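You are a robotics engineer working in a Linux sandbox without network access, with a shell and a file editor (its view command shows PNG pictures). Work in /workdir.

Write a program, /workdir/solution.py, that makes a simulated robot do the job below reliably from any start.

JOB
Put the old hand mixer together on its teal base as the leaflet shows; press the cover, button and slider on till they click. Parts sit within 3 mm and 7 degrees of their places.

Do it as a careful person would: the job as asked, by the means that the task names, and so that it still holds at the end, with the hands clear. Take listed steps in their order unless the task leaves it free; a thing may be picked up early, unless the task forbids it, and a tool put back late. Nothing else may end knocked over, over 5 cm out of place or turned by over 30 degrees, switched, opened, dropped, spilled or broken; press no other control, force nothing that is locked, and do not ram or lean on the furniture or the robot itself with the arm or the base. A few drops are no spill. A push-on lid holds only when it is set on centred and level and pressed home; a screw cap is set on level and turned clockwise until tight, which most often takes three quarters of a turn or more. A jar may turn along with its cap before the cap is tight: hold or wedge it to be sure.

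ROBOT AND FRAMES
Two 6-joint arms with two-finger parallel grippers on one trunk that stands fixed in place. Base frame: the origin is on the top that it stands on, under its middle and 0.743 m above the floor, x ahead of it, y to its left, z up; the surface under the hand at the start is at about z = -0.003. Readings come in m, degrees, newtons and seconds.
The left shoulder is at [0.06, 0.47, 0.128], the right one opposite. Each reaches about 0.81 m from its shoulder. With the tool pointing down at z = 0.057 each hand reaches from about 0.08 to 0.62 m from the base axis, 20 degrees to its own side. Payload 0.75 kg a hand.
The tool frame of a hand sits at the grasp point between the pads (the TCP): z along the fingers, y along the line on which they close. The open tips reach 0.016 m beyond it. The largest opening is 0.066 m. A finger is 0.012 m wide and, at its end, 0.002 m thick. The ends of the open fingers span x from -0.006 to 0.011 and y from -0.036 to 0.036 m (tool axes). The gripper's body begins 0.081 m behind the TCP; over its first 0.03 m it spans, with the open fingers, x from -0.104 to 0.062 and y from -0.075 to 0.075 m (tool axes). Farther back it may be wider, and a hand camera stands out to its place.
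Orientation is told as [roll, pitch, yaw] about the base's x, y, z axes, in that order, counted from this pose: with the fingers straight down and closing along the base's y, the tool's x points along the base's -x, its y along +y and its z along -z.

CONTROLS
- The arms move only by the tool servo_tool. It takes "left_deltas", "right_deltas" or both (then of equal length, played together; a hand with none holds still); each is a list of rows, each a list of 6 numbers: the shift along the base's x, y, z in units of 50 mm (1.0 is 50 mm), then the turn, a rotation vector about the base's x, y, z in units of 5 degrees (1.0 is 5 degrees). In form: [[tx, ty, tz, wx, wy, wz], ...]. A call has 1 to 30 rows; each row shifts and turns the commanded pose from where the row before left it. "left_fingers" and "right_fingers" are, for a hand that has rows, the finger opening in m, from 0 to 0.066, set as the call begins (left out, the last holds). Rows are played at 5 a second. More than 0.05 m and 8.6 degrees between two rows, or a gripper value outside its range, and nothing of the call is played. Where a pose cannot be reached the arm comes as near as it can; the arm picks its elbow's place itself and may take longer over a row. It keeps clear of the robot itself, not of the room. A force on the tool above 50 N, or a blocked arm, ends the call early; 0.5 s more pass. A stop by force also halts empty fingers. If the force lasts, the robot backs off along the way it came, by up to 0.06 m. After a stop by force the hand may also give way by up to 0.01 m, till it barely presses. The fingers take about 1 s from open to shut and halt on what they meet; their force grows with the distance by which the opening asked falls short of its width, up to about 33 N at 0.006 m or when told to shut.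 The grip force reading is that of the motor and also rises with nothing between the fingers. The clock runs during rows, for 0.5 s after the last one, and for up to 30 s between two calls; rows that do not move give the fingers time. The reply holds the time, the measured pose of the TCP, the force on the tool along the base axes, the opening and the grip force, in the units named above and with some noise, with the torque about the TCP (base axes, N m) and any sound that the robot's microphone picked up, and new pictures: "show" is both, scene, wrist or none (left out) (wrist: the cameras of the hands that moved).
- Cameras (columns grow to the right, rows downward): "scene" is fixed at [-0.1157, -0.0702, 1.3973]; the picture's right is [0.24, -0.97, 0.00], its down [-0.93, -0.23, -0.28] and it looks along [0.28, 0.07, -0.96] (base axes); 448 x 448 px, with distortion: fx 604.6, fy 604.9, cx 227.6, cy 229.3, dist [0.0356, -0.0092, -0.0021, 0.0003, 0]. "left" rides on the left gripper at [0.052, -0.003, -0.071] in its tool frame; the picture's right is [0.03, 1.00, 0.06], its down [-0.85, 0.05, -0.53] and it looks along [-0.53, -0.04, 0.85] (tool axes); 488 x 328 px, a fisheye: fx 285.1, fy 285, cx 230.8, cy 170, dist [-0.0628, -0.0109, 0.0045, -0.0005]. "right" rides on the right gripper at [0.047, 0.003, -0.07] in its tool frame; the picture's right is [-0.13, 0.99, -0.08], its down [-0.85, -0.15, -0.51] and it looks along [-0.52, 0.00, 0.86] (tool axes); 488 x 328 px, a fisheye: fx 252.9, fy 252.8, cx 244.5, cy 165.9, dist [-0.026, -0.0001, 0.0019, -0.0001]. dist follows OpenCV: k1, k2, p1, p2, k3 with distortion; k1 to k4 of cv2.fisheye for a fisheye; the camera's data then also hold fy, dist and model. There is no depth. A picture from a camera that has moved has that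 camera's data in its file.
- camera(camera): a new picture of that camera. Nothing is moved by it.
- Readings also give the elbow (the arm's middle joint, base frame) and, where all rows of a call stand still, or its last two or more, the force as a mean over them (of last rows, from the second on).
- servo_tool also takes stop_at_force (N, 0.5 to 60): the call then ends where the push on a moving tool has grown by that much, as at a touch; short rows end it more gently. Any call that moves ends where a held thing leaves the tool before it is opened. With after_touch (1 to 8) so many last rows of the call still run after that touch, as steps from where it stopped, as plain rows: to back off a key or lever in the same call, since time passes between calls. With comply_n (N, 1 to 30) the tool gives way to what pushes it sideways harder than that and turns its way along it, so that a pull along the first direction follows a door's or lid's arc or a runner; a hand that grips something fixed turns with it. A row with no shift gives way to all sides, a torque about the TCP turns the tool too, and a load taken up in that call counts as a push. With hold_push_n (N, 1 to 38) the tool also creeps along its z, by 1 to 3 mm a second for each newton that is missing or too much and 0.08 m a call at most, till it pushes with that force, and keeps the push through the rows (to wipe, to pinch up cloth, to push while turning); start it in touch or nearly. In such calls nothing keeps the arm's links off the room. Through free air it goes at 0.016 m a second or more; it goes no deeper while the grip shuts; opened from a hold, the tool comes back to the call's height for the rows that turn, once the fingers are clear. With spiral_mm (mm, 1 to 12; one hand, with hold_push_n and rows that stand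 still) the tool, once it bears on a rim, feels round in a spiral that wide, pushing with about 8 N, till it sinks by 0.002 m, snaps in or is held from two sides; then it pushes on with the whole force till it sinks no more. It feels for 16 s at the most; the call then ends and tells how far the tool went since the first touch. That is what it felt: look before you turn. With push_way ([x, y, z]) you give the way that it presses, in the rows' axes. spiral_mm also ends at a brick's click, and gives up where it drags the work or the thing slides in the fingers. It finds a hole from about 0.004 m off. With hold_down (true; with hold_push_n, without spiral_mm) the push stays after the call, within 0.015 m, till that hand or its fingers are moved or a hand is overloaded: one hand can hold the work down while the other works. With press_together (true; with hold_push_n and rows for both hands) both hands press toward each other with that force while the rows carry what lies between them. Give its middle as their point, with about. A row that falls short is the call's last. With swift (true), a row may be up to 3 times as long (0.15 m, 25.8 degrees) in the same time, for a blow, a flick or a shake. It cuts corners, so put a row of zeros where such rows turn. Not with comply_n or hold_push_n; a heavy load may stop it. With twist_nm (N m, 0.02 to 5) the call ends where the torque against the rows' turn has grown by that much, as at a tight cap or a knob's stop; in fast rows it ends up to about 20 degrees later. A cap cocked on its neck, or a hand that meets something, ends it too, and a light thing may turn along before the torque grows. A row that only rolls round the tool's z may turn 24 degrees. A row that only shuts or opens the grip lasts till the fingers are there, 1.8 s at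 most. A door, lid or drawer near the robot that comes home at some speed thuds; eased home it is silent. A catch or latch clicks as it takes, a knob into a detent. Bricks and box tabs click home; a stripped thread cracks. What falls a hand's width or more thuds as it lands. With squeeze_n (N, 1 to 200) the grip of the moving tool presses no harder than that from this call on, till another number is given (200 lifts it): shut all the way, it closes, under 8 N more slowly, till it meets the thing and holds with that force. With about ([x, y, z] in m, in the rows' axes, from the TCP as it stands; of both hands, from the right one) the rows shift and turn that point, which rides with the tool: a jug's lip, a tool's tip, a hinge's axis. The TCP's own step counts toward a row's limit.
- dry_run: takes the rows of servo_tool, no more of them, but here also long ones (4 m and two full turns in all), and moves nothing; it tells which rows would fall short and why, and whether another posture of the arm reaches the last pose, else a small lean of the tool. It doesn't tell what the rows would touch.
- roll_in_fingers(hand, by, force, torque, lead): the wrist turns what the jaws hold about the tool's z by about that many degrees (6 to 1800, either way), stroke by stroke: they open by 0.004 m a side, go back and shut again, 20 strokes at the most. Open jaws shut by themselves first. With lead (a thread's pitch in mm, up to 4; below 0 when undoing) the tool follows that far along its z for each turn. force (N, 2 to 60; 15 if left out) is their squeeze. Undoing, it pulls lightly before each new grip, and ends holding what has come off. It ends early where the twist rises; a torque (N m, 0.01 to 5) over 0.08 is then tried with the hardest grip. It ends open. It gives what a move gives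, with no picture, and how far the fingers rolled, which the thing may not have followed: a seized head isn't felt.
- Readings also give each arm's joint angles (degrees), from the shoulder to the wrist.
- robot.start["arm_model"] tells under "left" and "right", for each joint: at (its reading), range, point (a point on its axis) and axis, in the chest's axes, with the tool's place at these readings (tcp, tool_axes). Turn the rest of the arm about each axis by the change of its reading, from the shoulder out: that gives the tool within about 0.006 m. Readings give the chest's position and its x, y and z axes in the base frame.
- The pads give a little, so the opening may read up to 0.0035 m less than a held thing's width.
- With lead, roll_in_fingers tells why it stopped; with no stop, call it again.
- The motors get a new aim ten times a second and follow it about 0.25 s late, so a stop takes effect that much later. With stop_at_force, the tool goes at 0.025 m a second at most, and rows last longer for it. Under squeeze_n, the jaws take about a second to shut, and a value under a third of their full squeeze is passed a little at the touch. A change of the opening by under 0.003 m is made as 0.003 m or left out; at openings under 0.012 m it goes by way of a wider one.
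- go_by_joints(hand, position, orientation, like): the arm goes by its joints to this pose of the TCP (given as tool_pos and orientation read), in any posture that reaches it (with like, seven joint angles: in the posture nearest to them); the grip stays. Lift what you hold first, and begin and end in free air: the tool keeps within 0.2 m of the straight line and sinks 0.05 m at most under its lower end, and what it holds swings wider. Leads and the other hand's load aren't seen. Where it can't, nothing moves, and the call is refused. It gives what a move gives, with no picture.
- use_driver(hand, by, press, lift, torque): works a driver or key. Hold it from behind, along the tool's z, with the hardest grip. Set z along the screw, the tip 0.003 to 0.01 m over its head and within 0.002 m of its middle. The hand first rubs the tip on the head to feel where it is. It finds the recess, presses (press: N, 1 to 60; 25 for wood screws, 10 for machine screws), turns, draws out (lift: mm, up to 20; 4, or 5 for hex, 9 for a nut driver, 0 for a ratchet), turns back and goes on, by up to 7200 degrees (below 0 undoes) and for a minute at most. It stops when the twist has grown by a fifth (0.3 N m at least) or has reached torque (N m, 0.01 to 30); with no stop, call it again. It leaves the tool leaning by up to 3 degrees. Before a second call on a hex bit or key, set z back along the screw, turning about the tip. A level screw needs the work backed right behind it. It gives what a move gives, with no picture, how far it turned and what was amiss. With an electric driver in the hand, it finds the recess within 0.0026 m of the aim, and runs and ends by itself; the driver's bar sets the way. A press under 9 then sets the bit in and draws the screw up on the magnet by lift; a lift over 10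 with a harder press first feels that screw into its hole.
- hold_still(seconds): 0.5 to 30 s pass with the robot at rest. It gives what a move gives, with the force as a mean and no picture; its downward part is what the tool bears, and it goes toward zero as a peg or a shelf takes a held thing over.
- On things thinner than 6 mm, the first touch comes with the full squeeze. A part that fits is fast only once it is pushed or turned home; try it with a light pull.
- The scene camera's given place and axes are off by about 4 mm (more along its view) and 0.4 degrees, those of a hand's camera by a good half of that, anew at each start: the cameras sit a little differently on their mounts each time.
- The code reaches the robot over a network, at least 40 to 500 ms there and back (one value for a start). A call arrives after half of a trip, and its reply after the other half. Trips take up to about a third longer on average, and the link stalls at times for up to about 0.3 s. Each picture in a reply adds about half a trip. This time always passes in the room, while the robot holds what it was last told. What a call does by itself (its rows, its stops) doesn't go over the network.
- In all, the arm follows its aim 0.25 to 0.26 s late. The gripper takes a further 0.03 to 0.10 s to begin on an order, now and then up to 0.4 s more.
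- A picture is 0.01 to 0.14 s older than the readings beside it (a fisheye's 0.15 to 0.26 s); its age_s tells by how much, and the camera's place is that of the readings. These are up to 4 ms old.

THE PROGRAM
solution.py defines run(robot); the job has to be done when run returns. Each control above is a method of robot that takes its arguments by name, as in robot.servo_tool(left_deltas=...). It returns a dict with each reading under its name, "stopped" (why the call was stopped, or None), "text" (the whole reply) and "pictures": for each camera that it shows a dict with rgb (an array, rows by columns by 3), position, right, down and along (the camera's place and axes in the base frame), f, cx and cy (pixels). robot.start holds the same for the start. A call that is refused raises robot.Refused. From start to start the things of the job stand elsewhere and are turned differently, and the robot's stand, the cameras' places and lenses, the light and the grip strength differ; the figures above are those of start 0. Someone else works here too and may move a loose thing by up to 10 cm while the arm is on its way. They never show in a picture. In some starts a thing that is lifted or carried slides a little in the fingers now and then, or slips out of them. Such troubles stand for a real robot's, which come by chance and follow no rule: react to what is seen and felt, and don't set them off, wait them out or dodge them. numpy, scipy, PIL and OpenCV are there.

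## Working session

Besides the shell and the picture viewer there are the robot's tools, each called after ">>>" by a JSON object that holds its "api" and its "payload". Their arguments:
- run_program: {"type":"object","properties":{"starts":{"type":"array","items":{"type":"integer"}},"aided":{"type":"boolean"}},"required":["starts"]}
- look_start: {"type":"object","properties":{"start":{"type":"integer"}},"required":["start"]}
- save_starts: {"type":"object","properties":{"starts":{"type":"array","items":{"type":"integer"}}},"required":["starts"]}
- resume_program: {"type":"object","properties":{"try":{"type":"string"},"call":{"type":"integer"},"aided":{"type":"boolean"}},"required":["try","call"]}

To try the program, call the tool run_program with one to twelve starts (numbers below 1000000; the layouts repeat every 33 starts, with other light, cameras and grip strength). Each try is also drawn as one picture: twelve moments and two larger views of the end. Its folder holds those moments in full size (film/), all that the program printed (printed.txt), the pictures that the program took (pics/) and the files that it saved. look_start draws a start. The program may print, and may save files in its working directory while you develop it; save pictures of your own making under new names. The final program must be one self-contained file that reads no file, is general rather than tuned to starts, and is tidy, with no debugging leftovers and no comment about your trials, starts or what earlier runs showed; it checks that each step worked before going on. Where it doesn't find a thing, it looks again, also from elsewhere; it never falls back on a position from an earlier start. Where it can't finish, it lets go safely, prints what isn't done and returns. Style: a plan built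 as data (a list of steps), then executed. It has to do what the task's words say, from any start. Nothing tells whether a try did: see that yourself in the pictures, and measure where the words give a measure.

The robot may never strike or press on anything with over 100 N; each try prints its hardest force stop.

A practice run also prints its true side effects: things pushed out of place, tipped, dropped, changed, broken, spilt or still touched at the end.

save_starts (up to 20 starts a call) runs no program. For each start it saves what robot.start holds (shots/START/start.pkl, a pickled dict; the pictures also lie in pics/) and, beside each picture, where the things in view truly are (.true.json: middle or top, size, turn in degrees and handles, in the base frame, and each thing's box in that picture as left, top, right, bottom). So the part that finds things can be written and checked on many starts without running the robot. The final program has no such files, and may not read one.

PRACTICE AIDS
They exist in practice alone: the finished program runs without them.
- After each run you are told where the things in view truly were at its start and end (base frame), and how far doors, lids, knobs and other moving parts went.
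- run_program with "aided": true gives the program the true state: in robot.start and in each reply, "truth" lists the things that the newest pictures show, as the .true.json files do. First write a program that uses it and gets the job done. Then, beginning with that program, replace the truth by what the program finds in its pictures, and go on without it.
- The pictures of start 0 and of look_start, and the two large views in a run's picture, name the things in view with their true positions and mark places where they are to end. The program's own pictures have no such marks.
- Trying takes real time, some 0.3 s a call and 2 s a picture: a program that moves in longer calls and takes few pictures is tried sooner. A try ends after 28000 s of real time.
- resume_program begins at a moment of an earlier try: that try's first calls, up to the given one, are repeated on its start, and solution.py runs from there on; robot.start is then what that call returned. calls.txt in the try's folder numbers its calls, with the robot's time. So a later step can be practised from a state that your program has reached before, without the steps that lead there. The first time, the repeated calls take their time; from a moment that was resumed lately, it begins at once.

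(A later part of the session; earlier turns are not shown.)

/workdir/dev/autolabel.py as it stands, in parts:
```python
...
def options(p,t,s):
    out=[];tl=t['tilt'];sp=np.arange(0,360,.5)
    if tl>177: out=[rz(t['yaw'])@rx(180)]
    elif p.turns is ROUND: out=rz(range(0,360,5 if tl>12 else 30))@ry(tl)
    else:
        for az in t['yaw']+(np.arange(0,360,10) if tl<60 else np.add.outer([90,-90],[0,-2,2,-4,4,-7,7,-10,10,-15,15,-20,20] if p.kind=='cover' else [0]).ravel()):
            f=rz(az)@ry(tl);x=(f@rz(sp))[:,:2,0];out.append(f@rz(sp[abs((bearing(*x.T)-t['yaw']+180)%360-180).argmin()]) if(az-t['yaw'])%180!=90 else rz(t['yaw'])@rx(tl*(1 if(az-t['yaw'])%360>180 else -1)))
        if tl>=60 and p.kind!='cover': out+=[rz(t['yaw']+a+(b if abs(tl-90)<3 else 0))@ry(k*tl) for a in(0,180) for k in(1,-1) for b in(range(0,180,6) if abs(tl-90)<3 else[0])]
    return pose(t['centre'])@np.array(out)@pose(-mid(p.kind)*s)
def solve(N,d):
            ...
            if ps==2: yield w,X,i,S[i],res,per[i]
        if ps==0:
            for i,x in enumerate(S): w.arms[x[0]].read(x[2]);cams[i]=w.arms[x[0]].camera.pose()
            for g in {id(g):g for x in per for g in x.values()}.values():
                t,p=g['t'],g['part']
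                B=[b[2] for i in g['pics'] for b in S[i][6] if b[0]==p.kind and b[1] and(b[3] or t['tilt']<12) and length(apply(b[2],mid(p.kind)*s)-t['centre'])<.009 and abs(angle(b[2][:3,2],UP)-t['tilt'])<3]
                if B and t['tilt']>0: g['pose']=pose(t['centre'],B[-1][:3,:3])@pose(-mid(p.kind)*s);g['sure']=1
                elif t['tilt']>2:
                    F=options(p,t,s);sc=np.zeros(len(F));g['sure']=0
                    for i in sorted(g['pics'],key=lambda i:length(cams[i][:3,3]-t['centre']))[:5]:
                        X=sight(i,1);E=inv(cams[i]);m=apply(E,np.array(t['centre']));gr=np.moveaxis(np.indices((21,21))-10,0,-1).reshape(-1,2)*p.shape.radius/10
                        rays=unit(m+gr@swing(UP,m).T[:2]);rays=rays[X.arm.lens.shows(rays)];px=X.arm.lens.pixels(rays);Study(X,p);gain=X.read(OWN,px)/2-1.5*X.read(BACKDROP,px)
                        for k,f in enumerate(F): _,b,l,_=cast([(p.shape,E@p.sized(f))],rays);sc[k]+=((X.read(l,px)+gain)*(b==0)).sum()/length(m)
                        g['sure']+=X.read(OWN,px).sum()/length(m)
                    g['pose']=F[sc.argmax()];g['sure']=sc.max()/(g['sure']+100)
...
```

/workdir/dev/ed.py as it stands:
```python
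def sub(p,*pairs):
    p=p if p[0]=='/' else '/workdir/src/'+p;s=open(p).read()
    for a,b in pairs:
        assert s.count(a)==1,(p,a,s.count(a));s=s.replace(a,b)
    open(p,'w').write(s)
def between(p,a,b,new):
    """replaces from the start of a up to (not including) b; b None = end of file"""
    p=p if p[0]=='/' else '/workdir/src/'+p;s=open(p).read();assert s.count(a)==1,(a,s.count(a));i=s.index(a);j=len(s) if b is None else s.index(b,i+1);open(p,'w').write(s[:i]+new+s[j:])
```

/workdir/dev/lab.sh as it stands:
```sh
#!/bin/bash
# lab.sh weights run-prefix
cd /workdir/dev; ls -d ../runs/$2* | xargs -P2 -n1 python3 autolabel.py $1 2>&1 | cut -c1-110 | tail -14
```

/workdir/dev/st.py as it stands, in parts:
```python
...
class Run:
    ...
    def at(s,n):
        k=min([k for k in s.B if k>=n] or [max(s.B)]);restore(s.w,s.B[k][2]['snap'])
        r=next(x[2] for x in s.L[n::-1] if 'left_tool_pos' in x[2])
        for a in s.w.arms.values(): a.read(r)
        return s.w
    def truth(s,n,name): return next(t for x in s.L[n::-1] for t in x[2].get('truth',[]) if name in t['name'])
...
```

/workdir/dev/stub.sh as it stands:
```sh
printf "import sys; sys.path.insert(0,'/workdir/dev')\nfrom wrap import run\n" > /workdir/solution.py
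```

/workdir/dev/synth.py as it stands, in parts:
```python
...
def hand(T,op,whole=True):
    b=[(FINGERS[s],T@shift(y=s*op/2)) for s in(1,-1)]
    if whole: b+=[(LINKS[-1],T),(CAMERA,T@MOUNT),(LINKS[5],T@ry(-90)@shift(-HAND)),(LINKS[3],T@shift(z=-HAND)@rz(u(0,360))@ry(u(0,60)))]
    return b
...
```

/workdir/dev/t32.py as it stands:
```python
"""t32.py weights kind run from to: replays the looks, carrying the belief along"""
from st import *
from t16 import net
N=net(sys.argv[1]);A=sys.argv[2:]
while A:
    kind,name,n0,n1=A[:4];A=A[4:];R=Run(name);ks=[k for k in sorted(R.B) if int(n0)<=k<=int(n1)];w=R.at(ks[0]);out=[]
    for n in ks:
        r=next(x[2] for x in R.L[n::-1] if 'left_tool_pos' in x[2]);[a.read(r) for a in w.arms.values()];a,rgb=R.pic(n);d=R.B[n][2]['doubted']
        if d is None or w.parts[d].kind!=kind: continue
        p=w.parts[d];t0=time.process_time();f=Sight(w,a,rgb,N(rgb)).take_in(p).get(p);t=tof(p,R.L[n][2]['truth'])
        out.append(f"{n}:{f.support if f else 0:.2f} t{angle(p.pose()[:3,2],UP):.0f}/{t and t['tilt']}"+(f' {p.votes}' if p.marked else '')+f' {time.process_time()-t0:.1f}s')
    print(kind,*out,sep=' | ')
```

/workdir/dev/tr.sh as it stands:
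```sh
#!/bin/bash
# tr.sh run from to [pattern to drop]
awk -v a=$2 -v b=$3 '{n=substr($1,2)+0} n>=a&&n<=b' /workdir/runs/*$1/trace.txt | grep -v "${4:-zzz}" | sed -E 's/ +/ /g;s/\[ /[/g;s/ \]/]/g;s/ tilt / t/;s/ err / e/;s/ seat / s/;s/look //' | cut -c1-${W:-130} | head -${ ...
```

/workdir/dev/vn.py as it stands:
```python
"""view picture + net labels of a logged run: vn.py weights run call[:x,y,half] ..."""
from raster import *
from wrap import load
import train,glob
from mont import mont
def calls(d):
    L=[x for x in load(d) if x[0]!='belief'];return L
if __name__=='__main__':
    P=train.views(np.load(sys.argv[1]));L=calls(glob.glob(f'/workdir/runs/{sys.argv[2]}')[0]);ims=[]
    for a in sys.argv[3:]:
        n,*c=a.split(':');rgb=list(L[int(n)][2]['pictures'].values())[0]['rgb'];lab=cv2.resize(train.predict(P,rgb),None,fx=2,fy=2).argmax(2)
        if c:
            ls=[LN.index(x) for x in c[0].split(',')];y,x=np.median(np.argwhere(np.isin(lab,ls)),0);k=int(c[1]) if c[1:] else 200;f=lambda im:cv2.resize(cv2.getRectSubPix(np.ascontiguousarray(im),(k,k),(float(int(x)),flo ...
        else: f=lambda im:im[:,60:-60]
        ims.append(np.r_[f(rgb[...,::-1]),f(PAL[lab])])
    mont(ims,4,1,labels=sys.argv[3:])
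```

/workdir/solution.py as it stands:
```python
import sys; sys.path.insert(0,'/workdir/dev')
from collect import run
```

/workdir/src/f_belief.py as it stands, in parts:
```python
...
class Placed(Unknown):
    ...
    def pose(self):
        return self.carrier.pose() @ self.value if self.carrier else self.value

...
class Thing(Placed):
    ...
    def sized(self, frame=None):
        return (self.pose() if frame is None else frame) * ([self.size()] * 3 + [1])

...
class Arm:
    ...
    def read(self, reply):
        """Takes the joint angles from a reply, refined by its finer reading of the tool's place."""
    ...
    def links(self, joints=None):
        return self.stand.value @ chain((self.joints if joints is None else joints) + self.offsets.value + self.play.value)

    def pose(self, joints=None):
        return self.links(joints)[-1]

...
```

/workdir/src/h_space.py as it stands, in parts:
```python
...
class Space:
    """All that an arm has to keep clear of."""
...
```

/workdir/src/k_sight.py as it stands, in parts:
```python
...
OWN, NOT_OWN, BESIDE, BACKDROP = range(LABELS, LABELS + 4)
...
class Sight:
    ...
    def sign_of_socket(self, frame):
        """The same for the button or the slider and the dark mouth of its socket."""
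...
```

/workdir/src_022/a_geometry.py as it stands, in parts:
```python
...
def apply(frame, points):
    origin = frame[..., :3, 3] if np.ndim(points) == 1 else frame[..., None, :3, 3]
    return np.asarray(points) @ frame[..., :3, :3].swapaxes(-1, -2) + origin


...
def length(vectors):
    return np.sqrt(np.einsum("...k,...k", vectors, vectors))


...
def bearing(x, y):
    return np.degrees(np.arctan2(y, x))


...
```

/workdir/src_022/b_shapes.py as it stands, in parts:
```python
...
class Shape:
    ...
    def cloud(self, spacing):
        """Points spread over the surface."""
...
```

>>> {"api": "run_program", "payload": {"starts": [300,302,304,321,322,324,326,329,316,319], "aided": true}}

```text
start 300: the program ran to its end; ended at 1066 s after 487 calls; force stops 0; side effects: none; picture: runs/023_start300/film.png
truly, at the start (base frame, m): mixer base middle [0.331, -0.004, 0.025], turned 13.0 degrees; mixer motor middle [0.386, 0.189, 0.027], turned 161.0 degrees; capacitor middle [0.312, -0.268, 0.027], turned -76.0 degrees; switch block middle [0.289, 0.287, 0.052], turned 98.0 degrees; gear spindle middle [0.228, 0.141, 0.017], turned 137.0 degrees; gear spindle middle [0.221, 0.202, 0.017], turned 94.0 degrees; gear bridge middle [0.202, -0.252, 0.025], turned 138.0 degrees; eject spring middle [0.368, -0.273, 0.017], turned -35.0 degrees; eject plunger middle [0.199, 0.297, 0.028], turned 54.0 degrees; mixer cover middle [0.369, -0.158, 0.038], turned -170.0 degrees; eject button middle [0.266, -0.383, 0.017], turned 118.0 degrees; speed slider middle [0.1, 0.163, 0.0], turned 130.0 degrees; pine work board middle [0.308, -0.045, 0.002], turned -84.0 degrees; mixer leaflet middle [0.604, 0.043, 0.126], turned -82.0 degrees
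truly, at the end (base frame, m): mixer base middle [0.331, -0.004, 0.025], turned 13.0 degrees; mixer motor middle [0.386, 0.189, 0.027], turned 161.0 degrees; capacitor middle [0.236, -0.195, 0.027], turned -66.0 degrees; switch block middle [0.316, -0.276, 0.019], turned 77.0 degrees; gear spindle middle [0.202, 0.079, 0.024], turned 161.0 degrees; gear spindle middle [0.221, 0.202, 0.017], turned 94.0 degrees; gear bridge middle [0.233, -0.258, 0.025], turned 78.0 degrees; eject spring middle [0.368, -0.275, 0.016], turned 2.0 degrees; eject plunger middle [0.202, 0.293, 0.017], turned 153.0 degrees; mixer cover middle [0.369, -0.158, 0.038], turned -170.0 degrees; eject button middle [0.198, -0.076, 0.017], turned 109.0 degrees; speed slider middle [0.272, 0.079, 0.017], turned 8.0 degrees; lid middle [0.56, 0.526, 0.132], turned -28.0 degrees; canister middle [0.56, 0.526, 0.059], turned -28.0 degrees; pine work board middle [0.308, -0.045, 0.002], turned -84.0 degrees; pot of basil middle [0.656, -0.505, 0.118], turned 114.0 degrees

start 302: the program ran to its end; ended at 1567 s after 596 calls; force stops 0; side effects: none; picture: runs/023_start302/film.png
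truly, at the start (base frame, m): mixer base middle [0.272, 0.158, 0.025], turned 166.0 degrees; mixer motor middle [0.472, -0.02, 0.028], turned 162.0 degrees; capacitor middle [0.208, -0.035, 0.028], turned -59.0 degrees; switch block middle [0.369, 0.311, 0.053], turned 120.0 degrees; gear spindle middle [0.234, 0.42, 0.005], turned -174.0 degrees; gear spindle middle [0.287, 0.251, 0.017], turned 108.0 degrees; gear bridge middle [0.466, -0.254, 0.026], turned -168.0 degrees; eject spring middle [0.246, 0.031, 0.017], turned -41.0 degrees; eject plunger middle [0.297, -0.368, 0.029], turned -171.0 degrees; mixer cover middle [0.256, -0.247, 0.039], turned -67.0 degrees; eject button middle [0.359, -0.369, 0.018], turned -23.0 degrees; speed slider middle [0.152, 0.311, -0.001], turned -172.0 degrees; pine work board middle [0.348, -0.014, 0.001], turned -91.0 degrees; mixer leaflet middle [0.636, 0.019, 0.125], turned -88.0 degrees
truly, at the end (base frame, m): mixer base middle [0.272, 0.158, 0.025], turned 166.0 degrees; mixer motor middle [0.472, -0.02, 0.028], turned 162.0 degrees; capacitor middle [0.217, -0.035, 0.018], turned -96.0 degrees; switch block middle [0.243, 0.254, 0.019], turned 117.0 degrees; gear spindle middle [0.29, 0.015, 0.025], turned 121.0 degrees; gear bridge middle [0.381, -0.114, 0.026], turned -63.0 degrees; eject spring middle [0.32, -0.057, 0.017], turned 78.0 degrees; eject plunger middle [0.404, -0.246, 0.019], turned 61.0 degrees; mixer cover middle [0.256, -0.247, 0.039], turned -67.0 degrees; eject button middle [0.376, 0.26, 0.018], turned -80.0 degrees; speed slider middle [0.265, -0.083, 0.021], turned -122.0 degrees; lid middle [0.634, 0.481, 0.128], turned -139.0 degrees; canister middle [0.634, 0.481, 0.056], turned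 -139.0 degrees; pot of basil middle [0.643, -0.482, 0.118], turned 110.0 degrees; pine work board middle [0.348, -0.014, 0.001], turned -91.0 degrees

start 304: the program ran to its end; ended at 1405 s after 535 calls; force stops 0; side effects: none; picture: runs/023_start304/film.png
truly, at the start (base frame, m): mixer base middle [0.179, 0.15, 0.022], turned -99.0 degrees; mixer motor middle [0.36, 0.043, 0.025], turned 83.0 degrees; capacitor middle [0.28, 0.065, 0.024], turned 13.0 degrees; switch block middle [0.325, 0.316, 0.049], turned 124.0 degrees; gear spindle middle [0.258, 0.198, 0.014], turned 91.0 degrees; gear spindle middle [0.26, 0.259, 0.014], turned -130.0 degrees; gear bridge middle [0.164, -0.381, 0.005], turned -68.0 degrees; eject spring middle [0.328, -0.364, 0.014], turned -166.0 degrees; eject plunger middle [0.184, -0.011, 0.025], turned -110.0 degrees; mixer cover middle [0.279, -0.214, 0.035], turned -87.0 degrees; eject button middle [0.253, -0.353, 0.014], turned -120.0 degrees; speed slider middle [0.363, 0.394, -0.003], turned -36.0 degrees; pine work board middle [0.312, 0.003, -0.001], turned -92.0 degrees; mixer leaflet middle [0.595, -0.017, 0.123], turned -97.0 degrees; lid middle [0.635, 0.451, 0.129], turned -62.0 degrees
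truly, at the end (base frame, m): mixer base middle [0.179, 0.15, 0.022], turned -99.0 degrees; mixer motor middle [0.36, 0.043, 0.025], turned 83.0 degrees; capacitor middle [0.263, -0.097, 0.024], turned -46.0 degrees; switch block middle [0.323, 0.316, 0.016], turned 173.0 degrees; gear spindle middle [0.258, 0.198, 0.014], turned 126.0 degrees; gear bridge middle [0.164, -0.381, 0.005], turned -68.0 degrees; eject spring middle [0.189, -0.124, 0.013], turned -146.0 degrees; eject plunger middle [0.357, 0.207, 0.014], turned -27.0 degrees; mixer cover middle [0.279, -0.214, 0.035], turned -87.0 degrees; eject button middle [0.2, -0.049, 0.014], turned 82.0 degrees; speed slider middle [0.362, 0.402, -0.003], turned 15.0 degrees; lid middle [0.635, 0.451, 0.129], turned -62.0 degrees; canister middle [0.635, 0.451, 0.056], turned -62.0 degrees; pot of basil middle [0.616, -0.558, 0.115], turned 108.0 degrees; pine work board middle [0.312, 0.003, -0.001], turned -92.0 degrees

start 321: the program ran to its end; ended at 1179 s after 520 calls; force stops 0; side effects: none; picture: runs/023_start321/film.png
truly, at the start (base frame, m): mixer base middle [0.292, 0.011, 0.022], turned 12.0 degrees; mixer motor middle [0.387, 0.17, 0.024], turned -24.0 degrees; capacitor middle [0.273, -0.133, 0.024], turned -106.0 degrees; switch block middle [0.297, 0.307, 0.048], turned 175.0 degrees; gear spindle middle [0.226, 0.164, 0.014], turned 38.0 degrees; gear spindle middle [0.331, 0.404, 0.01], turned -168.0 degrees; gear bridge middle [0.215, -0.178, 0.022], turned 114.0 degrees; eject spring middle [0.342, -0.397, -0.004], turned -175.0 degrees; eject plunger middle [0.162, 0.022, 0.025], turned 56.0 degrees; mixer cover middle [0.432, -0.273, 0.035], turned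 69.0 degrees; eject button middle [0.298, -0.446, -0.001], turned 6.0 degrees; speed slider middle [0.201, 0.218, 0.014], turned 92.0 degrees; pine work board middle [0.309, -0.02, -0.001], turned -83.0 degrees; mixer leaflet middle [0.634, 0.011, 0.123], turned -91.0 degrees
truly, at the end (base frame, m): mixer base middle [0.292, 0.011, 0.022], turned 12.0 degrees; mixer motor middle [0.387, 0.17, 0.024], turned -24.0 degrees; capacitor middle [0.292, 0.234, 0.024], turned -65.0 degrees; switch block middle [0.294, 0.306, 0.016], turned -172.0 degrees; gear spindle middle [0.228, 0.158, 0.021], turned -120.0 degrees; gear spindle middle [0.331, 0.404, 0.01], turned -168.0 degrees; gear bridge middle [0.295, -0.21, 0.017], turned 80.0 degrees; eject spring middle [0.342, -0.397, -0.004], turned -175.0 degrees; eject plunger middle [0.098, 0.08, -0.002], turned 11.0 degrees; mixer cover middle [0.432, -0.273, 0.035], turned 69.0 degrees; eject button middle [0.297, -0.449, -0.003], turned 50.0 degrees; speed slider middle [0.224, 0.258, 0.014], turned -166.0 degrees; pine work board middle [0.309, -0.02, -0.001], turned -83.0 degrees; pot of basil middle [0.647, -0.472, 0.115], turned 109.0 degrees; lid middle [0.68, 0.504, 0.132], turned -96.0 degrees

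start 322: the program ran to its end; ended at 1327 s after 511 calls; force stops 0; side effects: none; picture: runs/023_start322/film.png
truly, at the start (base frame, m): mixer base middle [0.298, -0.026, 0.029], turned 72.0 degrees; mixer motor middle [0.459, 0.05, 0.032], turned 57.0 degrees; capacitor middle [0.327, 0.107, 0.031], turned -159.0 degrees; switch block middle [0.408, 0.265, 0.057], turned 144.0 degrees; gear spindle middle [0.168, 0.104, 0.009], turned 85.0 degrees; gear spindle middle [0.325, 0.361, 0.009], turned -4.0 degrees; gear bridge middle [0.28, -0.262, 0.029], turned -95.0 degrees; eject spring middle [0.182, -0.035, 0.002], turned -90.0 degrees; eject plunger middle [0.22, -0.229, 0.032], turned 60.0 degrees; mixer cover middle [0.491, -0.26, 0.035], turned 92.0 degrees; eject button middle [0.383, -0.277, 0.021], turned 65.0 degrees; speed slider middle [0.466, 0.256, 0.021], turned -95.0 degrees; pine work board middle [0.348, -0.068, 0.005], turned -93.0 degrees; mixer leaflet middle [0.631, -0.061, 0.129], turned -92.0 degrees
truly, at the end (base frame, m): mixer base middle [0.298, -0.026, 0.029], turned 72.0 degrees; mixer motor middle [0.459, 0.05, 0.032], turned 57.0 degrees; capacitor middle [0.279, -0.212, 0.022], turned 53.0 degrees; switch block middle [0.315, 0.145, 0.024], turned -164.0 degrees; gear spindle middle [0.177, 0.113, 0.009], turned 1.0 degrees; gear spindle middle [0.325, 0.361, 0.009], turned -4.0 degrees; gear bridge middle [0.349, -0.319, 0.029], turned 89.0 degrees; eject spring middle [0.182, -0.035, 0.002], turned -90.0 degrees; eject plunger middle [0.238, -0.289, 0.021], turned -133.0 degrees; mixer cover middle [0.491, -0.26, 0.035], turned 92.0 degrees; eject button middle [0.208, -0.35, 0.023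], turned -100.0 degrees; speed slider middle [0.321, 0.207, 0.021], turned -26.0 degrees; pine work board middle [0.348, -0.068, 0.005], turned -93.0 degrees; canister middle [0.627, 0.477, 0.058], turned -143.0 degrees; pot of basil middle [0.612, -0.552, 0.121], turned 108.0 degrees

start 324: the program ran to its end; ended at 1943 s after 799 calls; force stops 0; side effects: none; picture: runs/023_start324/film.png
truly, at the start (base frame, m): mixer base middle [0.281, 0.054, 0.022], turned 74.0 degrees; mixer motor middle [0.444, 0.246, 0.025], turned -73.0 degrees; capacitor middle [0.235, 0.353, 0.025], turned -160.0 degrees; switch block middle [0.395, 0.317, 0.049], turned -64.0 degrees; gear spindle middle [0.157, 0.179, 0.011], turned 148.0 degrees; gear spindle middle [0.167, 0.289, 0.011], turned -107.0 degrees; gear bridge middle [0.169, -0.035, -0.002], turned 0.0 degrees; eject spring middle [0.211, 0.045, 0.014], turned -148.0 degrees; eject plunger middle [0.418, -0.18, 0.026], turned 64.0 degrees; mixer cover middle [0.381, -0.371, 0.025], turned 171.0 degrees; eject button middle [0.213, -0.305, 0.015], turned 52.0 degrees; speed slider middle [0.265, 0.165, 0.014], turned -58.0 degrees; pine work board middle [0.346, 0.004, -0.001], turned -90.0 degrees; mixer leaflet middle [0.615, 0.003, 0.124], turned -91.0 degrees
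truly, at the end (base frame, m): mixer base middle [0.281, 0.054, 0.022], turned 74.0 degrees; mixer motor middle [0.444, 0.246, 0.025], turned -73.0 degrees; capacitor middle [0.235, 0.354, 0.015], turned -175.0 degrees; switch block middle [0.256, 0.204, 0.016], turned -134.0 degrees; gear spindle middle [0.146, 0.164, 0.003], turned 69.0 degrees; gear spindle middle [0.167, 0.289, 0.011], turned -107.0 degrees; gear bridge middle [0.169, -0.035, -0.002], turned 0.0 degrees; eject spring middle [0.282, -0.127, 0.014], turned -7.0 degrees; eject plunger middle [0.379, -0.234, 0.016], turned -129.0 degrees; mixer cover middle [0.382, -0.371, 0.025], turned 171.0 degrees; eject button middle [0.265, -0.189, 0.015], turned -178.0 degrees; speed slider middle [0.309, 0.235, 0.018], turned 3.0 degrees; lid middle [0.622, 0.492, 0.133], turned -67.0 degrees; pot of basil middle [0.61, -0.489, 0.116], turned 109.0 degrees; canister middle [0.622, 0.492, 0.058], turned -67.0 degrees; pine work board middle [0.346, 0.004, -0.001], turned -90.0 degrees

start 326: the program ran to its end; ended at 1103 s after 449 calls; force stops 0; side effects: none; picture: runs/023_start326/film.png
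truly, at the start (base frame, m): mixer base middle [0.333, -0.035, 0.03], turned -95.0 degrees; mixer motor middle [0.464, -0.044, 0.033], turned -112.0 degrees; capacitor middle [0.31, -0.17, 0.032], turned -169.0 degrees; switch block middle [0.426, 0.306, 0.056], turned -112.0 degrees; gear spindle middle [0.455, 0.369, 0.018], turned -105.0 degrees; gear spindle middle [0.217, 0.086, 0.018], turned 49.0 degrees; gear bridge middle [0.22, -0.109, 0.03], turned 113.0 degrees; eject spring middle [0.214, 0.015, 0.005], turned 83.0 degrees; eject plunger middle [0.39, 0.221, 0.033], turned 170.0 degrees; mixer cover middle [0.461, -0.289, 0.043], turned 173.0 degrees; eject button middle [0.307, -0.295, 0.023], turned -74.0 degrees; speed slider middle [0.393, 0.363, 0.006], turned 177.0 degrees; pine work board middle [0.368, -0.019, 0.007], turned -95.0 degrees; mixer leaflet middle [0.647, -0.045, 0.132], turned -95.0 degrees
truly, at the end (base frame, m): mixer base middle [0.334, -0.035, 0.03], turned -95.0 degrees; mixer motor middle [0.465, -0.044, 0.033], turned -111.0 degrees; capacitor middle [0.293, -0.204, 0.032], turned 39.0 degrees; switch block middle [0.421, 0.311, 0.024], turned -152.0 degrees; gear spindle middle [0.455, 0.355, 0.011], turned 145.0 degrees; gear spindle middle [0.217, 0.086, 0.018], turned 49.0 degrees; gear bridge middle [0.22, -0.109, 0.03], turned 113.0 degrees; eject spring middle [0.215, 0.013, 0.005], turned 76.0 degrees; eject plunger middle [0.295, 0.105, 0.023], turned -50.0 degrees; mixer cover middle [0.462, -0.289, 0.043], turned 173.0 degrees; eject button middle [0.382, 0.212, 0.023], turned 28.0 degrees; speed slider middle [0.298, 0.232, 0.026], turned -140.0 degrees; pot of basil middle [0.601, -0.535, 0.124], turned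 105.0 degrees; pine work board middle [0.368, -0.019, 0.007], turned -95.0 degrees; canister middle [0.671, 0.48, 0.063], turned -113.0 degrees

start 329: the program ran to its end; ended at 1623 s after 605 calls; force stops 0; side effects: none; picture: runs/023_start329/film.png
truly, at the start (base frame, m): mixer base middle [0.376, 0.027, 0.031], turned 64.0 degrees; mixer motor middle [0.482, 0.018, 0.033], turned 71.0 degrees; capacitor middle [0.35, 0.254, 0.033], turned -72.0 degrees; switch block middle [0.419, 0.322, 0.058], turned 9.0 degrees; gear spindle middle [0.302, 0.213, 0.023], turned -103.0 degrees; gear spindle middle [0.269, 0.416, 0.019], turned 91.0 degrees; gear bridge middle [0.159, -0.135, 0.009], turned -8.0 degrees; eject spring middle [0.2, 0.096, 0.005], turned 84.0 degrees; eject plunger middle [0.23, -0.324, 0.034], turned -75.0 degrees; mixer cover middle [0.458, -0.332, 0.044], turned 4.0 degrees; eject button middle [0.325, -0.251, 0.023], turned -41.0 degrees; speed slider middle [0.251, 0.337, 0.023], turned -26.0 degrees; pine work board middle [0.351, 0.015, 0.007], turned -94.0 degrees; mixer leaflet middle [0.63, -0.003, 0.132], turned -94.0 degrees
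truly, at the end (base frame, m): mixer base middle [0.376, 0.027, 0.031], turned 64.0 degrees; mixer motor middle [0.482, 0.018, 0.033], turned 71.0 degrees; capacitor middle [0.253, -0.148, 0.033], turned -17.0 degrees; switch block middle [0.257, -0.24, 0.024], turned -51.0 degrees; gear spindle middle [0.302, 0.213, 0.023], turned 67.0 degrees; gear spindle middle [0.269, 0.416, 0.019], turned 91.0 degrees; gear bridge middle [0.159, -0.135, 0.009], turned -8.0 degrees; eject spring middle [0.2, 0.096, 0.005], turned 84.0 degrees; eject plunger middle [0.344, -0.153, 0.023], turned 105.0 degrees; mixer cover middle [0.458, -0.332, 0.044], turned 4.0 degrees; eject button middle [0.3, -0.33, 0.023], turned 4.0 degrees; speed slider middle [0.279, 0.121, 0.023], turned -21.0 degrees; pot of basil middle [0.599, -0.494, 0.124], turned 106.0 degrees; pine work board middle [0.351, 0.015, 0.007], turned -94.0 degrees; lid middle [0.701, 0.458, 0.139], turned -81.0 degrees

start 316: the program ran to its end; ended at 1646 s after 600 calls; force stops 0; side effects: none; picture: runs/023_start316/film.png
truly, at the start (base frame, m): mixer base middle [0.235, -0.108, 0.03], turned 10.0 degrees; mixer motor middle [0.432, -0.025, 0.033], turned 104.0 degrees; capacitor middle [0.365, 0.029, 0.033], turned 48.0 degrees; switch block middle [0.406, 0.245, 0.058], turned -14.0 degrees; gear spindle middle [0.393, 0.349, 0.01], turned -2.0 degrees; gear spindle middle [0.284, 0.352, 0.01], turned 178.0 degrees; gear bridge middle [0.297, -0.009, 0.031], turned 175.0 degrees; eject spring middle [0.214, -0.462, 0.004], turned -6.0 degrees; eject plunger middle [0.358, -0.109, 0.034], turned 57.0 degrees; mixer cover middle [0.398, -0.399, 0.044], turned 89.0 degrees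; eject button middle [0.407, -0.247, 0.023], turned 62.0 degrees; speed slider middle [0.306, 0.1, 0.022], turned -125.0 degrees; pine work board middle [0.348, -0.074, 0.006], turned -94.0 degrees; mixer leaflet middle [0.621, -0.097, 0.13], turned -94.0 degrees; pot of basil middle [0.586, -0.588, 0.122], turned 106.0 degrees
truly, at the end (base frame, m): mixer base middle [0.235, -0.107, 0.03], turned 10.0 degrees; mixer motor middle [0.432, -0.025, 0.033], turned 104.0 degrees; capacitor middle [0.333, 0.174, 0.023], turned -178.0 degrees; switch block middle [0.431, 0.157, 0.025], turned -141.0 degrees; gear spindle middle [0.393, 0.349, 0.01], turned -2.0 degrees; gear spindle middle [0.28, 0.35, 0.01], turned -150.0 degrees; gear bridge middle [0.266, 0.042, 0.031], turned 135.0 degrees; eject spring middle [0.303, -0.212, 0.021], turned -30.0 degrees; eject plunger middle [0.264, -0.333, 0.023], turned 34.0 degrees; mixer cover middle [0.402, -0.393, 0.044], turned 61.0 degrees; eject button middle [0.279, 0.227, 0.025], turned -21.0 degrees; speed slider middle [0.281, 0.137, 0.026], turned 83.0 degrees; pine work board middle [0.348, -0.074, 0.006], turned -94.0 degrees; pot of basil middle [0.586, -0.588, 0.122], turned 106.0 degrees; lid middle [0.673, 0.404, 0.135], turned -105.0 degrees; canister middle [0.673, 0.404, 0.062], turned -105.0 degrees

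start 319: the program ran to its end; ended at 1252 s after 524 calls; force stops 0; side effects: none; picture: runs/023_start319/film.png
truly, at the start (base frame, m): mixer base middle [0.304, 0.034, 0.026], turned 101.0 degrees; mixer motor middle [0.4, 0.003, 0.029], turned 74.0 degrees; capacitor middle [0.269, -0.116, 0.028], turned 21.0 degrees; switch block middle [0.394, 0.264, 0.053], turned -67.0 degrees; gear spindle middle [0.159, -0.087, 0.006], turned -91.0 degrees; gear spindle middle [0.152, 0.134, 0.006], turned -155.0 degrees; gear bridge middle [0.33, -0.109, 0.026], turned -137.0 degrees; eject spring middle [0.208, -0.149, 0.018], turned 103.0 degrees; eject plunger middle [0.285, 0.262, 0.029], turned -87.0 degrees; mixer cover middle [0.519, -0.232, 0.034], turned 80.0 degrees; eject button middle [0.301, -0.401, 0.018], turned -76.0 degrees; speed slider middle [0.341, 0.321, 0.018], turned 92.0 degrees; pine work board middle [0.35, -0.052, 0.002], turned -91.0 degrees; mixer leaflet middle [0.626, -0.064, 0.126], turned -89.0 degrees
truly, at the end (base frame, m): mixer base middle [0.304, 0.034, 0.026], turned 101.0 degrees; mixer motor middle [0.4, 0.003, 0.029], turned 74.0 degrees; capacitor middle [0.268, -0.115, 0.018], turned 113.0 degrees; switch block middle [0.399, 0.268, 0.053], turned -71.0 degrees; gear spindle middle [0.159, -0.087, 0.006], turned -91.0 degrees; gear spindle middle [0.152, 0.134, 0.006], turned -155.0 degrees; gear bridge middle [0.341, -0.228, 0.026], turned 51.0 degrees; eject spring middle [0.207, -0.15, 0.017], turned 45.0 degrees; eject plunger middle [0.264, 0.245, 0.019], turned 29.0 degrees; mixer cover middle [0.519, -0.232, 0.034], turned 80.0 degrees; eject button middle [0.266, -0.192, 0.018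], turned -109.0 degrees; speed slider middle [0.341, 0.322, 0.021], turned -80.0 degrees; lid middle [0.659, 0.43, 0.131], turned -47.0 degrees; pine work board middle [0.35, -0.052, 0.002], turned -91.0 degrees; lid middle [0.612, 0.607, 0.117], turned -63.0 degrees; canister middle [0.659, 0.43, 0.059], turned -47.0 degrees
```

```bash
cd /workdir && dev/stub.sh; tail -1 /tmp/train6.txt; grep -h "TROUBLE\|CRASH\|  >\|REFUSED" runs/023*/trace.txt | cut -d' ' -f2- | cut -c1-90 | sort | uniq -c | sort -rn | head -30; for d in runs/023*; do echo -n "${d: -3}: "; grep -B1 inspected $d/trace.txt | grep look | sed -E 's/.* ([a-z]{4}) tilt ([0-9/]+).*/\1 \2/' | tr '\n' ' '; echo; done
```

```text
9000 [0.553 0.303] 1887
      4 TROUBLE inspect the plunger can't be made out
      3 TROUBLE take the spring is not where it was
      3 TROUBLE take the slider is not where it was
      3 TROUBLE take the bridge is not where it was
      2 TROUBLE take the capacitor is not where it was
      2 TROUBLE inspect the switch can't be made out
      2 TROUBLE inspect the bridge can't be made out
      1 TROUBLE take the switch is not where it was
      1 TROUBLE take the gear is not where it was
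      1 TROUBLE take something is in the way at the slider
      1   > heard: thud
300: cove 121/121 slid 180/180 slid 180/180 butt 2/87 brid 0/0 spri 90/90 gear 0/0 plun 95/102 swit 90/90 butt 179/180 
302: cove 122/121 slid 180/180 gear 117/116 slid 93/90 butt 17/90 brid 0/0 spri 90/90 gear 56/56 capa 90/90 butt 180/180 
304: cove 121/121 slid 90/90 slid 180/180 butt 173/180 spri 90/90 gear 3/0 capa 180/180 swit 90/90 slid 80/90 butt 180/180 
316: cove 121/121 gear 98/90 gear 90/90 slid 93/90 butt 180/180 brid 0/0 spri 90/90 gear 90/90 plun 90/90 capa 90/90 swit 90/90 slid 90/90 butt 1/90 
319: cove 162/162 gear 120/116 gear 118/116 slid 90/90 butt 167/180 brid 0/0 spri 90/90 capa 90/90 slid 90/90 butt 180/180 
321: cove 122/121 butt 90/89 spri 90/90 slid 90/90 butt 90/87 brid 90/90 gear 55/55 plun 90/90 capa 180/180 swit 90/90 slid 90/90 butt 171/180 
322: cove 140/139 spri 90/90 gear 112/90 gear 90/90 slid 90/90 butt 179/180 brid 0/0 gear 119/117 plun 102/101 capa 90/90 swit 90/90 slid 90/90 butt 94/90 
324: cove 103/103 butt 180/180 spri 90/90 gear 119/117 plun 90/90 capa 90/90 swit 90/90 slid 90/90 butt 173/180 
326: cove 121/121 spri 90/90 butt 13/90 spri 90/90 gear 116/116 slid 90/90 butt 176/180 
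329: cove 121/121 brid 90/90 spri 90/90 slid 90/90 butt 180/180 gear 0/0 plun 90/102 capa 180/180 swit 90/90 slid 90/90 butt 180/180 
```

```bash
cd /workdir/dev && python3 - <<'E'
from ed import *
sub('/workdir/dev/autolabel.py',("-t['centre']))[:5]:","-t['centre']))[:9]:"),
("sc[k]+=((X.read(l,px)+gain)*(b==0)).sum()/length(m)","sc[k]+=(((X.read(OWN if knob else l,px)+gain)*(b==0)).sum()+(25*X.sign_of_socket(E@p.sized(f)) if knob else 0))/length(m)"),
("F=options(p,t,s);","F=options(p,t,s);knob=p.kind in('slider','button');"),
("    elif p.turns is ROUND: out=","    elif p.turns is ROUND and tl==90 and p.kind in('button','spring'): out=rz(t['yaw']+np.add.outer([90,-90],[0,-4,4,-10,10]).ravel())@ry(tl)\n    elif p.turns is ROUND: out="))
E
time ./lab.sh ../data/w6.npy 023; cat > moved.py <<'E'
"""moved.py run name: calls at which a thing truly moved"""
from st import *
R=Run(sys.argv[1]);o=None
for n,x in enumerate(R.L):
    t=next((t for t in x[2].get('truth',[]) if sys.argv[2] in t['name']),None)
    if t and o and (length(np.subtract(t['centre'],o['centre']))>.0015 or abs(t['yaw']-o['yaw'])>1): print(m,'-',n,x[0],t['centre'],t['yaw'],t['tilt'])
    if t: o,m=t,n
E
python3 moved.py 023_start316 cover | head
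```

```text
023_start300 169 support [16.6 68.  87.8] surprise [1.5 2.3 2.9] unsure 0 / 767 [-0.7 -0.3 -0.1  2.4 -1.7 -4.3
023_start302 207 support [12.6 64.1 86.3] surprise [1.5 2.3 3.2] unsure 18 / 884 [-0.8 -0.7  0.2  2.8  1.7  4.
023_start304 183 support [18.  65.  87.6] surprise [1.5 2.2 2.9] unsure 0 / 800 [ 0.8 -0.3  0.2 -2.3 -0.5 -0.8
023_start316 208 support [ 6.9 60.6 85.7] surprise [1.5 2.2 2.8] unsure 50 / 910 [ 0.1 -0.2 -0.3 -0.1  0.5  0.
023_start319 186 support [ 7.6 59.1 86.1] surprise [1.4 2.2 2.9] unsure 1 / 839 [-0.6 -0.4  0.5  2.2  0.7 -2. 
023_start321 182 support [ 5.2 56.4 83.7] surprise [1.4 2.3 3.8] unsure 4 / 694 [ 0.  -0.7  0.4  0.2 -0.3 -0.6
023_start322 184 support [ 5.9 57.5 85.2] surprise [1.4 2.1 2.8] unsure 13 / 720 [-1.3  0.2 -0.   3.7  2.3 -0.
023_start324 289 support [ 7.1 56.8 86.3] surprise [1.4 2.2 2.8] unsure 152 / 1176 [ 0.   0.2 -0.1 -0.2  0.8  
023_start326 143 support [ 9.7 62.2 86.4] surprise [1.4 2.1 2.8] unsure 0 / 695 [ 0.2 -0.3 -0.3 -0.5 -1.8 -2.6
023_start329 213 support [11.2 58.  84.8] surprise [1.5 2.3 3.5] unsure 1 / 817 [ 0.6  0.3  0.1 -2.1  2.   3.3
375 - 376 topple plunger [0.403, -0.393, 0.044] 62.0 121
real	5m12.745s
user	9m9.628s
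sys	0m2.689s
```

```bash
cd /workdir; cat solution.py; H=8 dev/tr.sh 023_start316 370 378 "glide\|settle\|push"; cd dev; python3 path.py 023_start316 376 | cut -c1-100; cat crops.py; python3 crops.py butt ../runs/023*
```

```text
import sys; sys.path.insert(0,'/workdir/dev')
from wrap import run
#373 r 77/0.60 - plun t90/90 e[-2. -0.1 -0.3]
#373 inspect plunger [259.4 -336.3 20.5]
#375 r - - plun t90/90 e[-2. -0.1 -0.3]
#377 r - b15/0.99 plun t90/90 e[-2. -0.1 -0.3] MISS1:plunger
376 right 18 F [-1.4, -2.6, 25.5] at [0.3025, -0.366, 0.0812] mate [270.3 378.8 209.5]
0 [ 242.1 -306.2   63.9] [ 40.  16. 112.   4.  93.  71.] gap 19 ymin [  77. -525.   78.] mast 334 tu
2 [ 249.4 -300.6  133.9] [ 39.   9. 105.   4. 104.  72.] gap 30 ymin [  76. -525.   78.] mast 336 tu
4 [ 247.4 -313.6  168.7] [ 35.   7. 103.   8. 112.  67.] gap 30 ymin [  72. -527.   78.] mast 352 tu
6 [ 256.5 -328.   162.9] [ 26.   8. 104.  14. 111.  59.] gap 30 ymin [  62. -528.   78.] mast 389 tu
8 [ 266.1 -342.1  162.2] [ 17.   8. 106.  21. 111.  52.] gap 30 ymin [  53. -528.   78.] mast 405 tu
10 [ 277.4 -356.3  163.6] [  8.   9. 107.  28. 111.  44.] gap 30 ymin [  44. -527.   78.] mast 423 t
12 [ 290.2 -371.3  164. ] [ -0.   9. 109.  34. 111.  36.] gap 30 ymin [  36. -524.   78.] mast 445 t
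14 [ 290.7 -370.1   85.7] [  0.  18. 114.  32.  99.  29.] gap 30 ymin [  36. -524.   78.] mast 445 t
16 [ 287.  -370.5   61.9] [  0.  21. 115.  31.  95.  27.] gap 12 ymin [  36. -524.   78.] mast 442 t
"""crops.py [kind] rundirs"""
import sys,pickle;sys.path.insert(0,'/workdir')
from mont import mont
K=[a for a in sys.argv[1:] if '/' not in a]
C=[c for d in sys.argv[1:] if '/' in d for c in pickle.load(open(d+'/crops.pkl','rb')) if not K or any(k in c[1] for k in K)][:21];mont([c[0] for c in C],7,labels=[c[1] for c in C])
```

View /workdir/v/a.png

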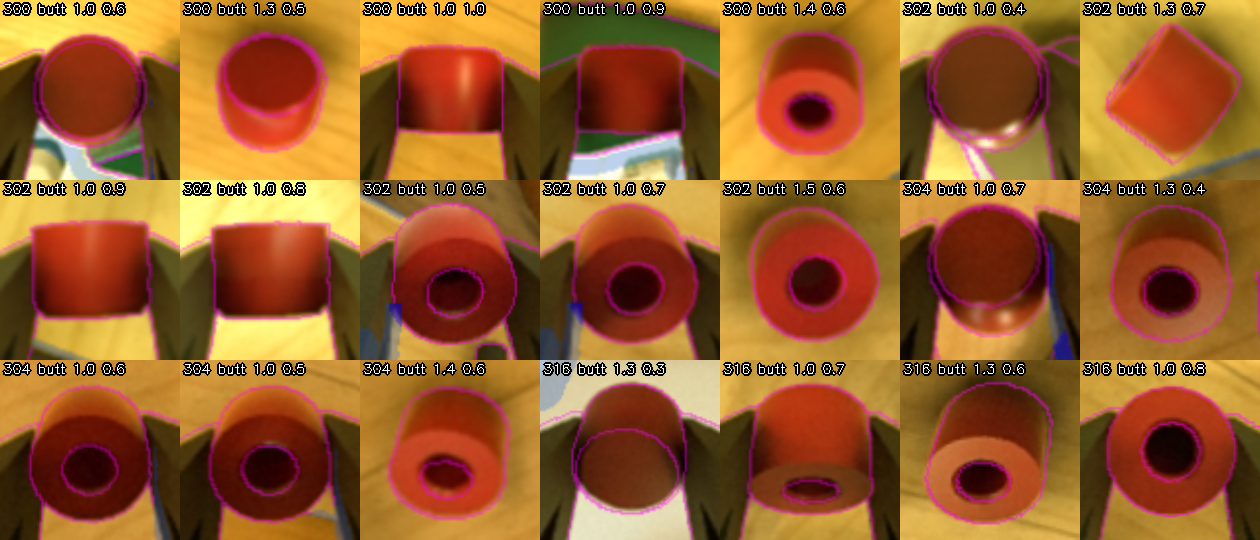

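```bash
cd /workdir && (nohup python3 dev/train.py data/w7.npy 16000 0.004 data/w6.npy 0.75 > /tmp/train7.txt 2>&1 &); cd dev; python3 - <<'E'
from st import *
R=Run('023_start316');w=R.at(375);t=R.truth(375,'cover');print(t['centre'],t['yaw'],t['tilt'],apply(w.cover.sized(),mid('cover'))/MM,bearing(*w.cover.pose()[:2,0]),w.cover.pose()[:3,2],w.cover.found,w.cover.clearest)
a=w.arms['right'];a.read(R.L[376][2]);S=Space(w,a);T=cKDTree(apply(w.cover.sized(),w.cover.shape.cloud(.002)));d=T.query(apply(a.pose(),S.hand))[0];i=d.argmin();print(a.joints,d[i]/MM,S.hand[i]/MM,apply(a.pose(),S.hand[i])/MM)
for k in (4,5): print(k,T.query(apply(a.links()[k],LINKS[k].cloud(.01)))[0].min()/MM)
o=None
for n in sorted(R.B):
    P=R.B[n][3][1][2]
    if o is None or abs(P-o).max()>.1: print(n,P[:3,3]/MM,P[:3,2],round(bearing(*P[:2,0])))
    o=P
E
python3 st.py ../data/w5.npy 023_start316 375 377 379
```

```text
[0.398, -0.399, 0.044] 89.0 121 [-14.6 243.8  40.6] 93.69185288619941 [-0.3 -0.  -0.9] False 19
[ -0.   18.4 114.1  31.6  96.3  26.8] 561.1959982949346 [ 9.5 32.5 16.2] [ 298.  -333.6   74.9]
4 694.9389884784805
5 679.0791742596163
31 [ 349.2 -402.2   70.4] [ 0.9 -0.  -0.5] 89
338 [  1.9 245.3  89.3] [-0.3 -0.  -0.9] 94
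379 [ 337.2 -399.9   59.2] [ 0.9  0.3 -0.2] 106
383 [ 357.6 -375.3   68.3] [ 0.7 -0.4 -0.5] 60
508 [ 397.  -418.    22.4] [0.3 0.1 1. ] -79
375 cove 127/0.72
377 base 15/0.99 MISS plunger
379 cove 225/0.66 plun 65/0.55 spri 34/0.46
```

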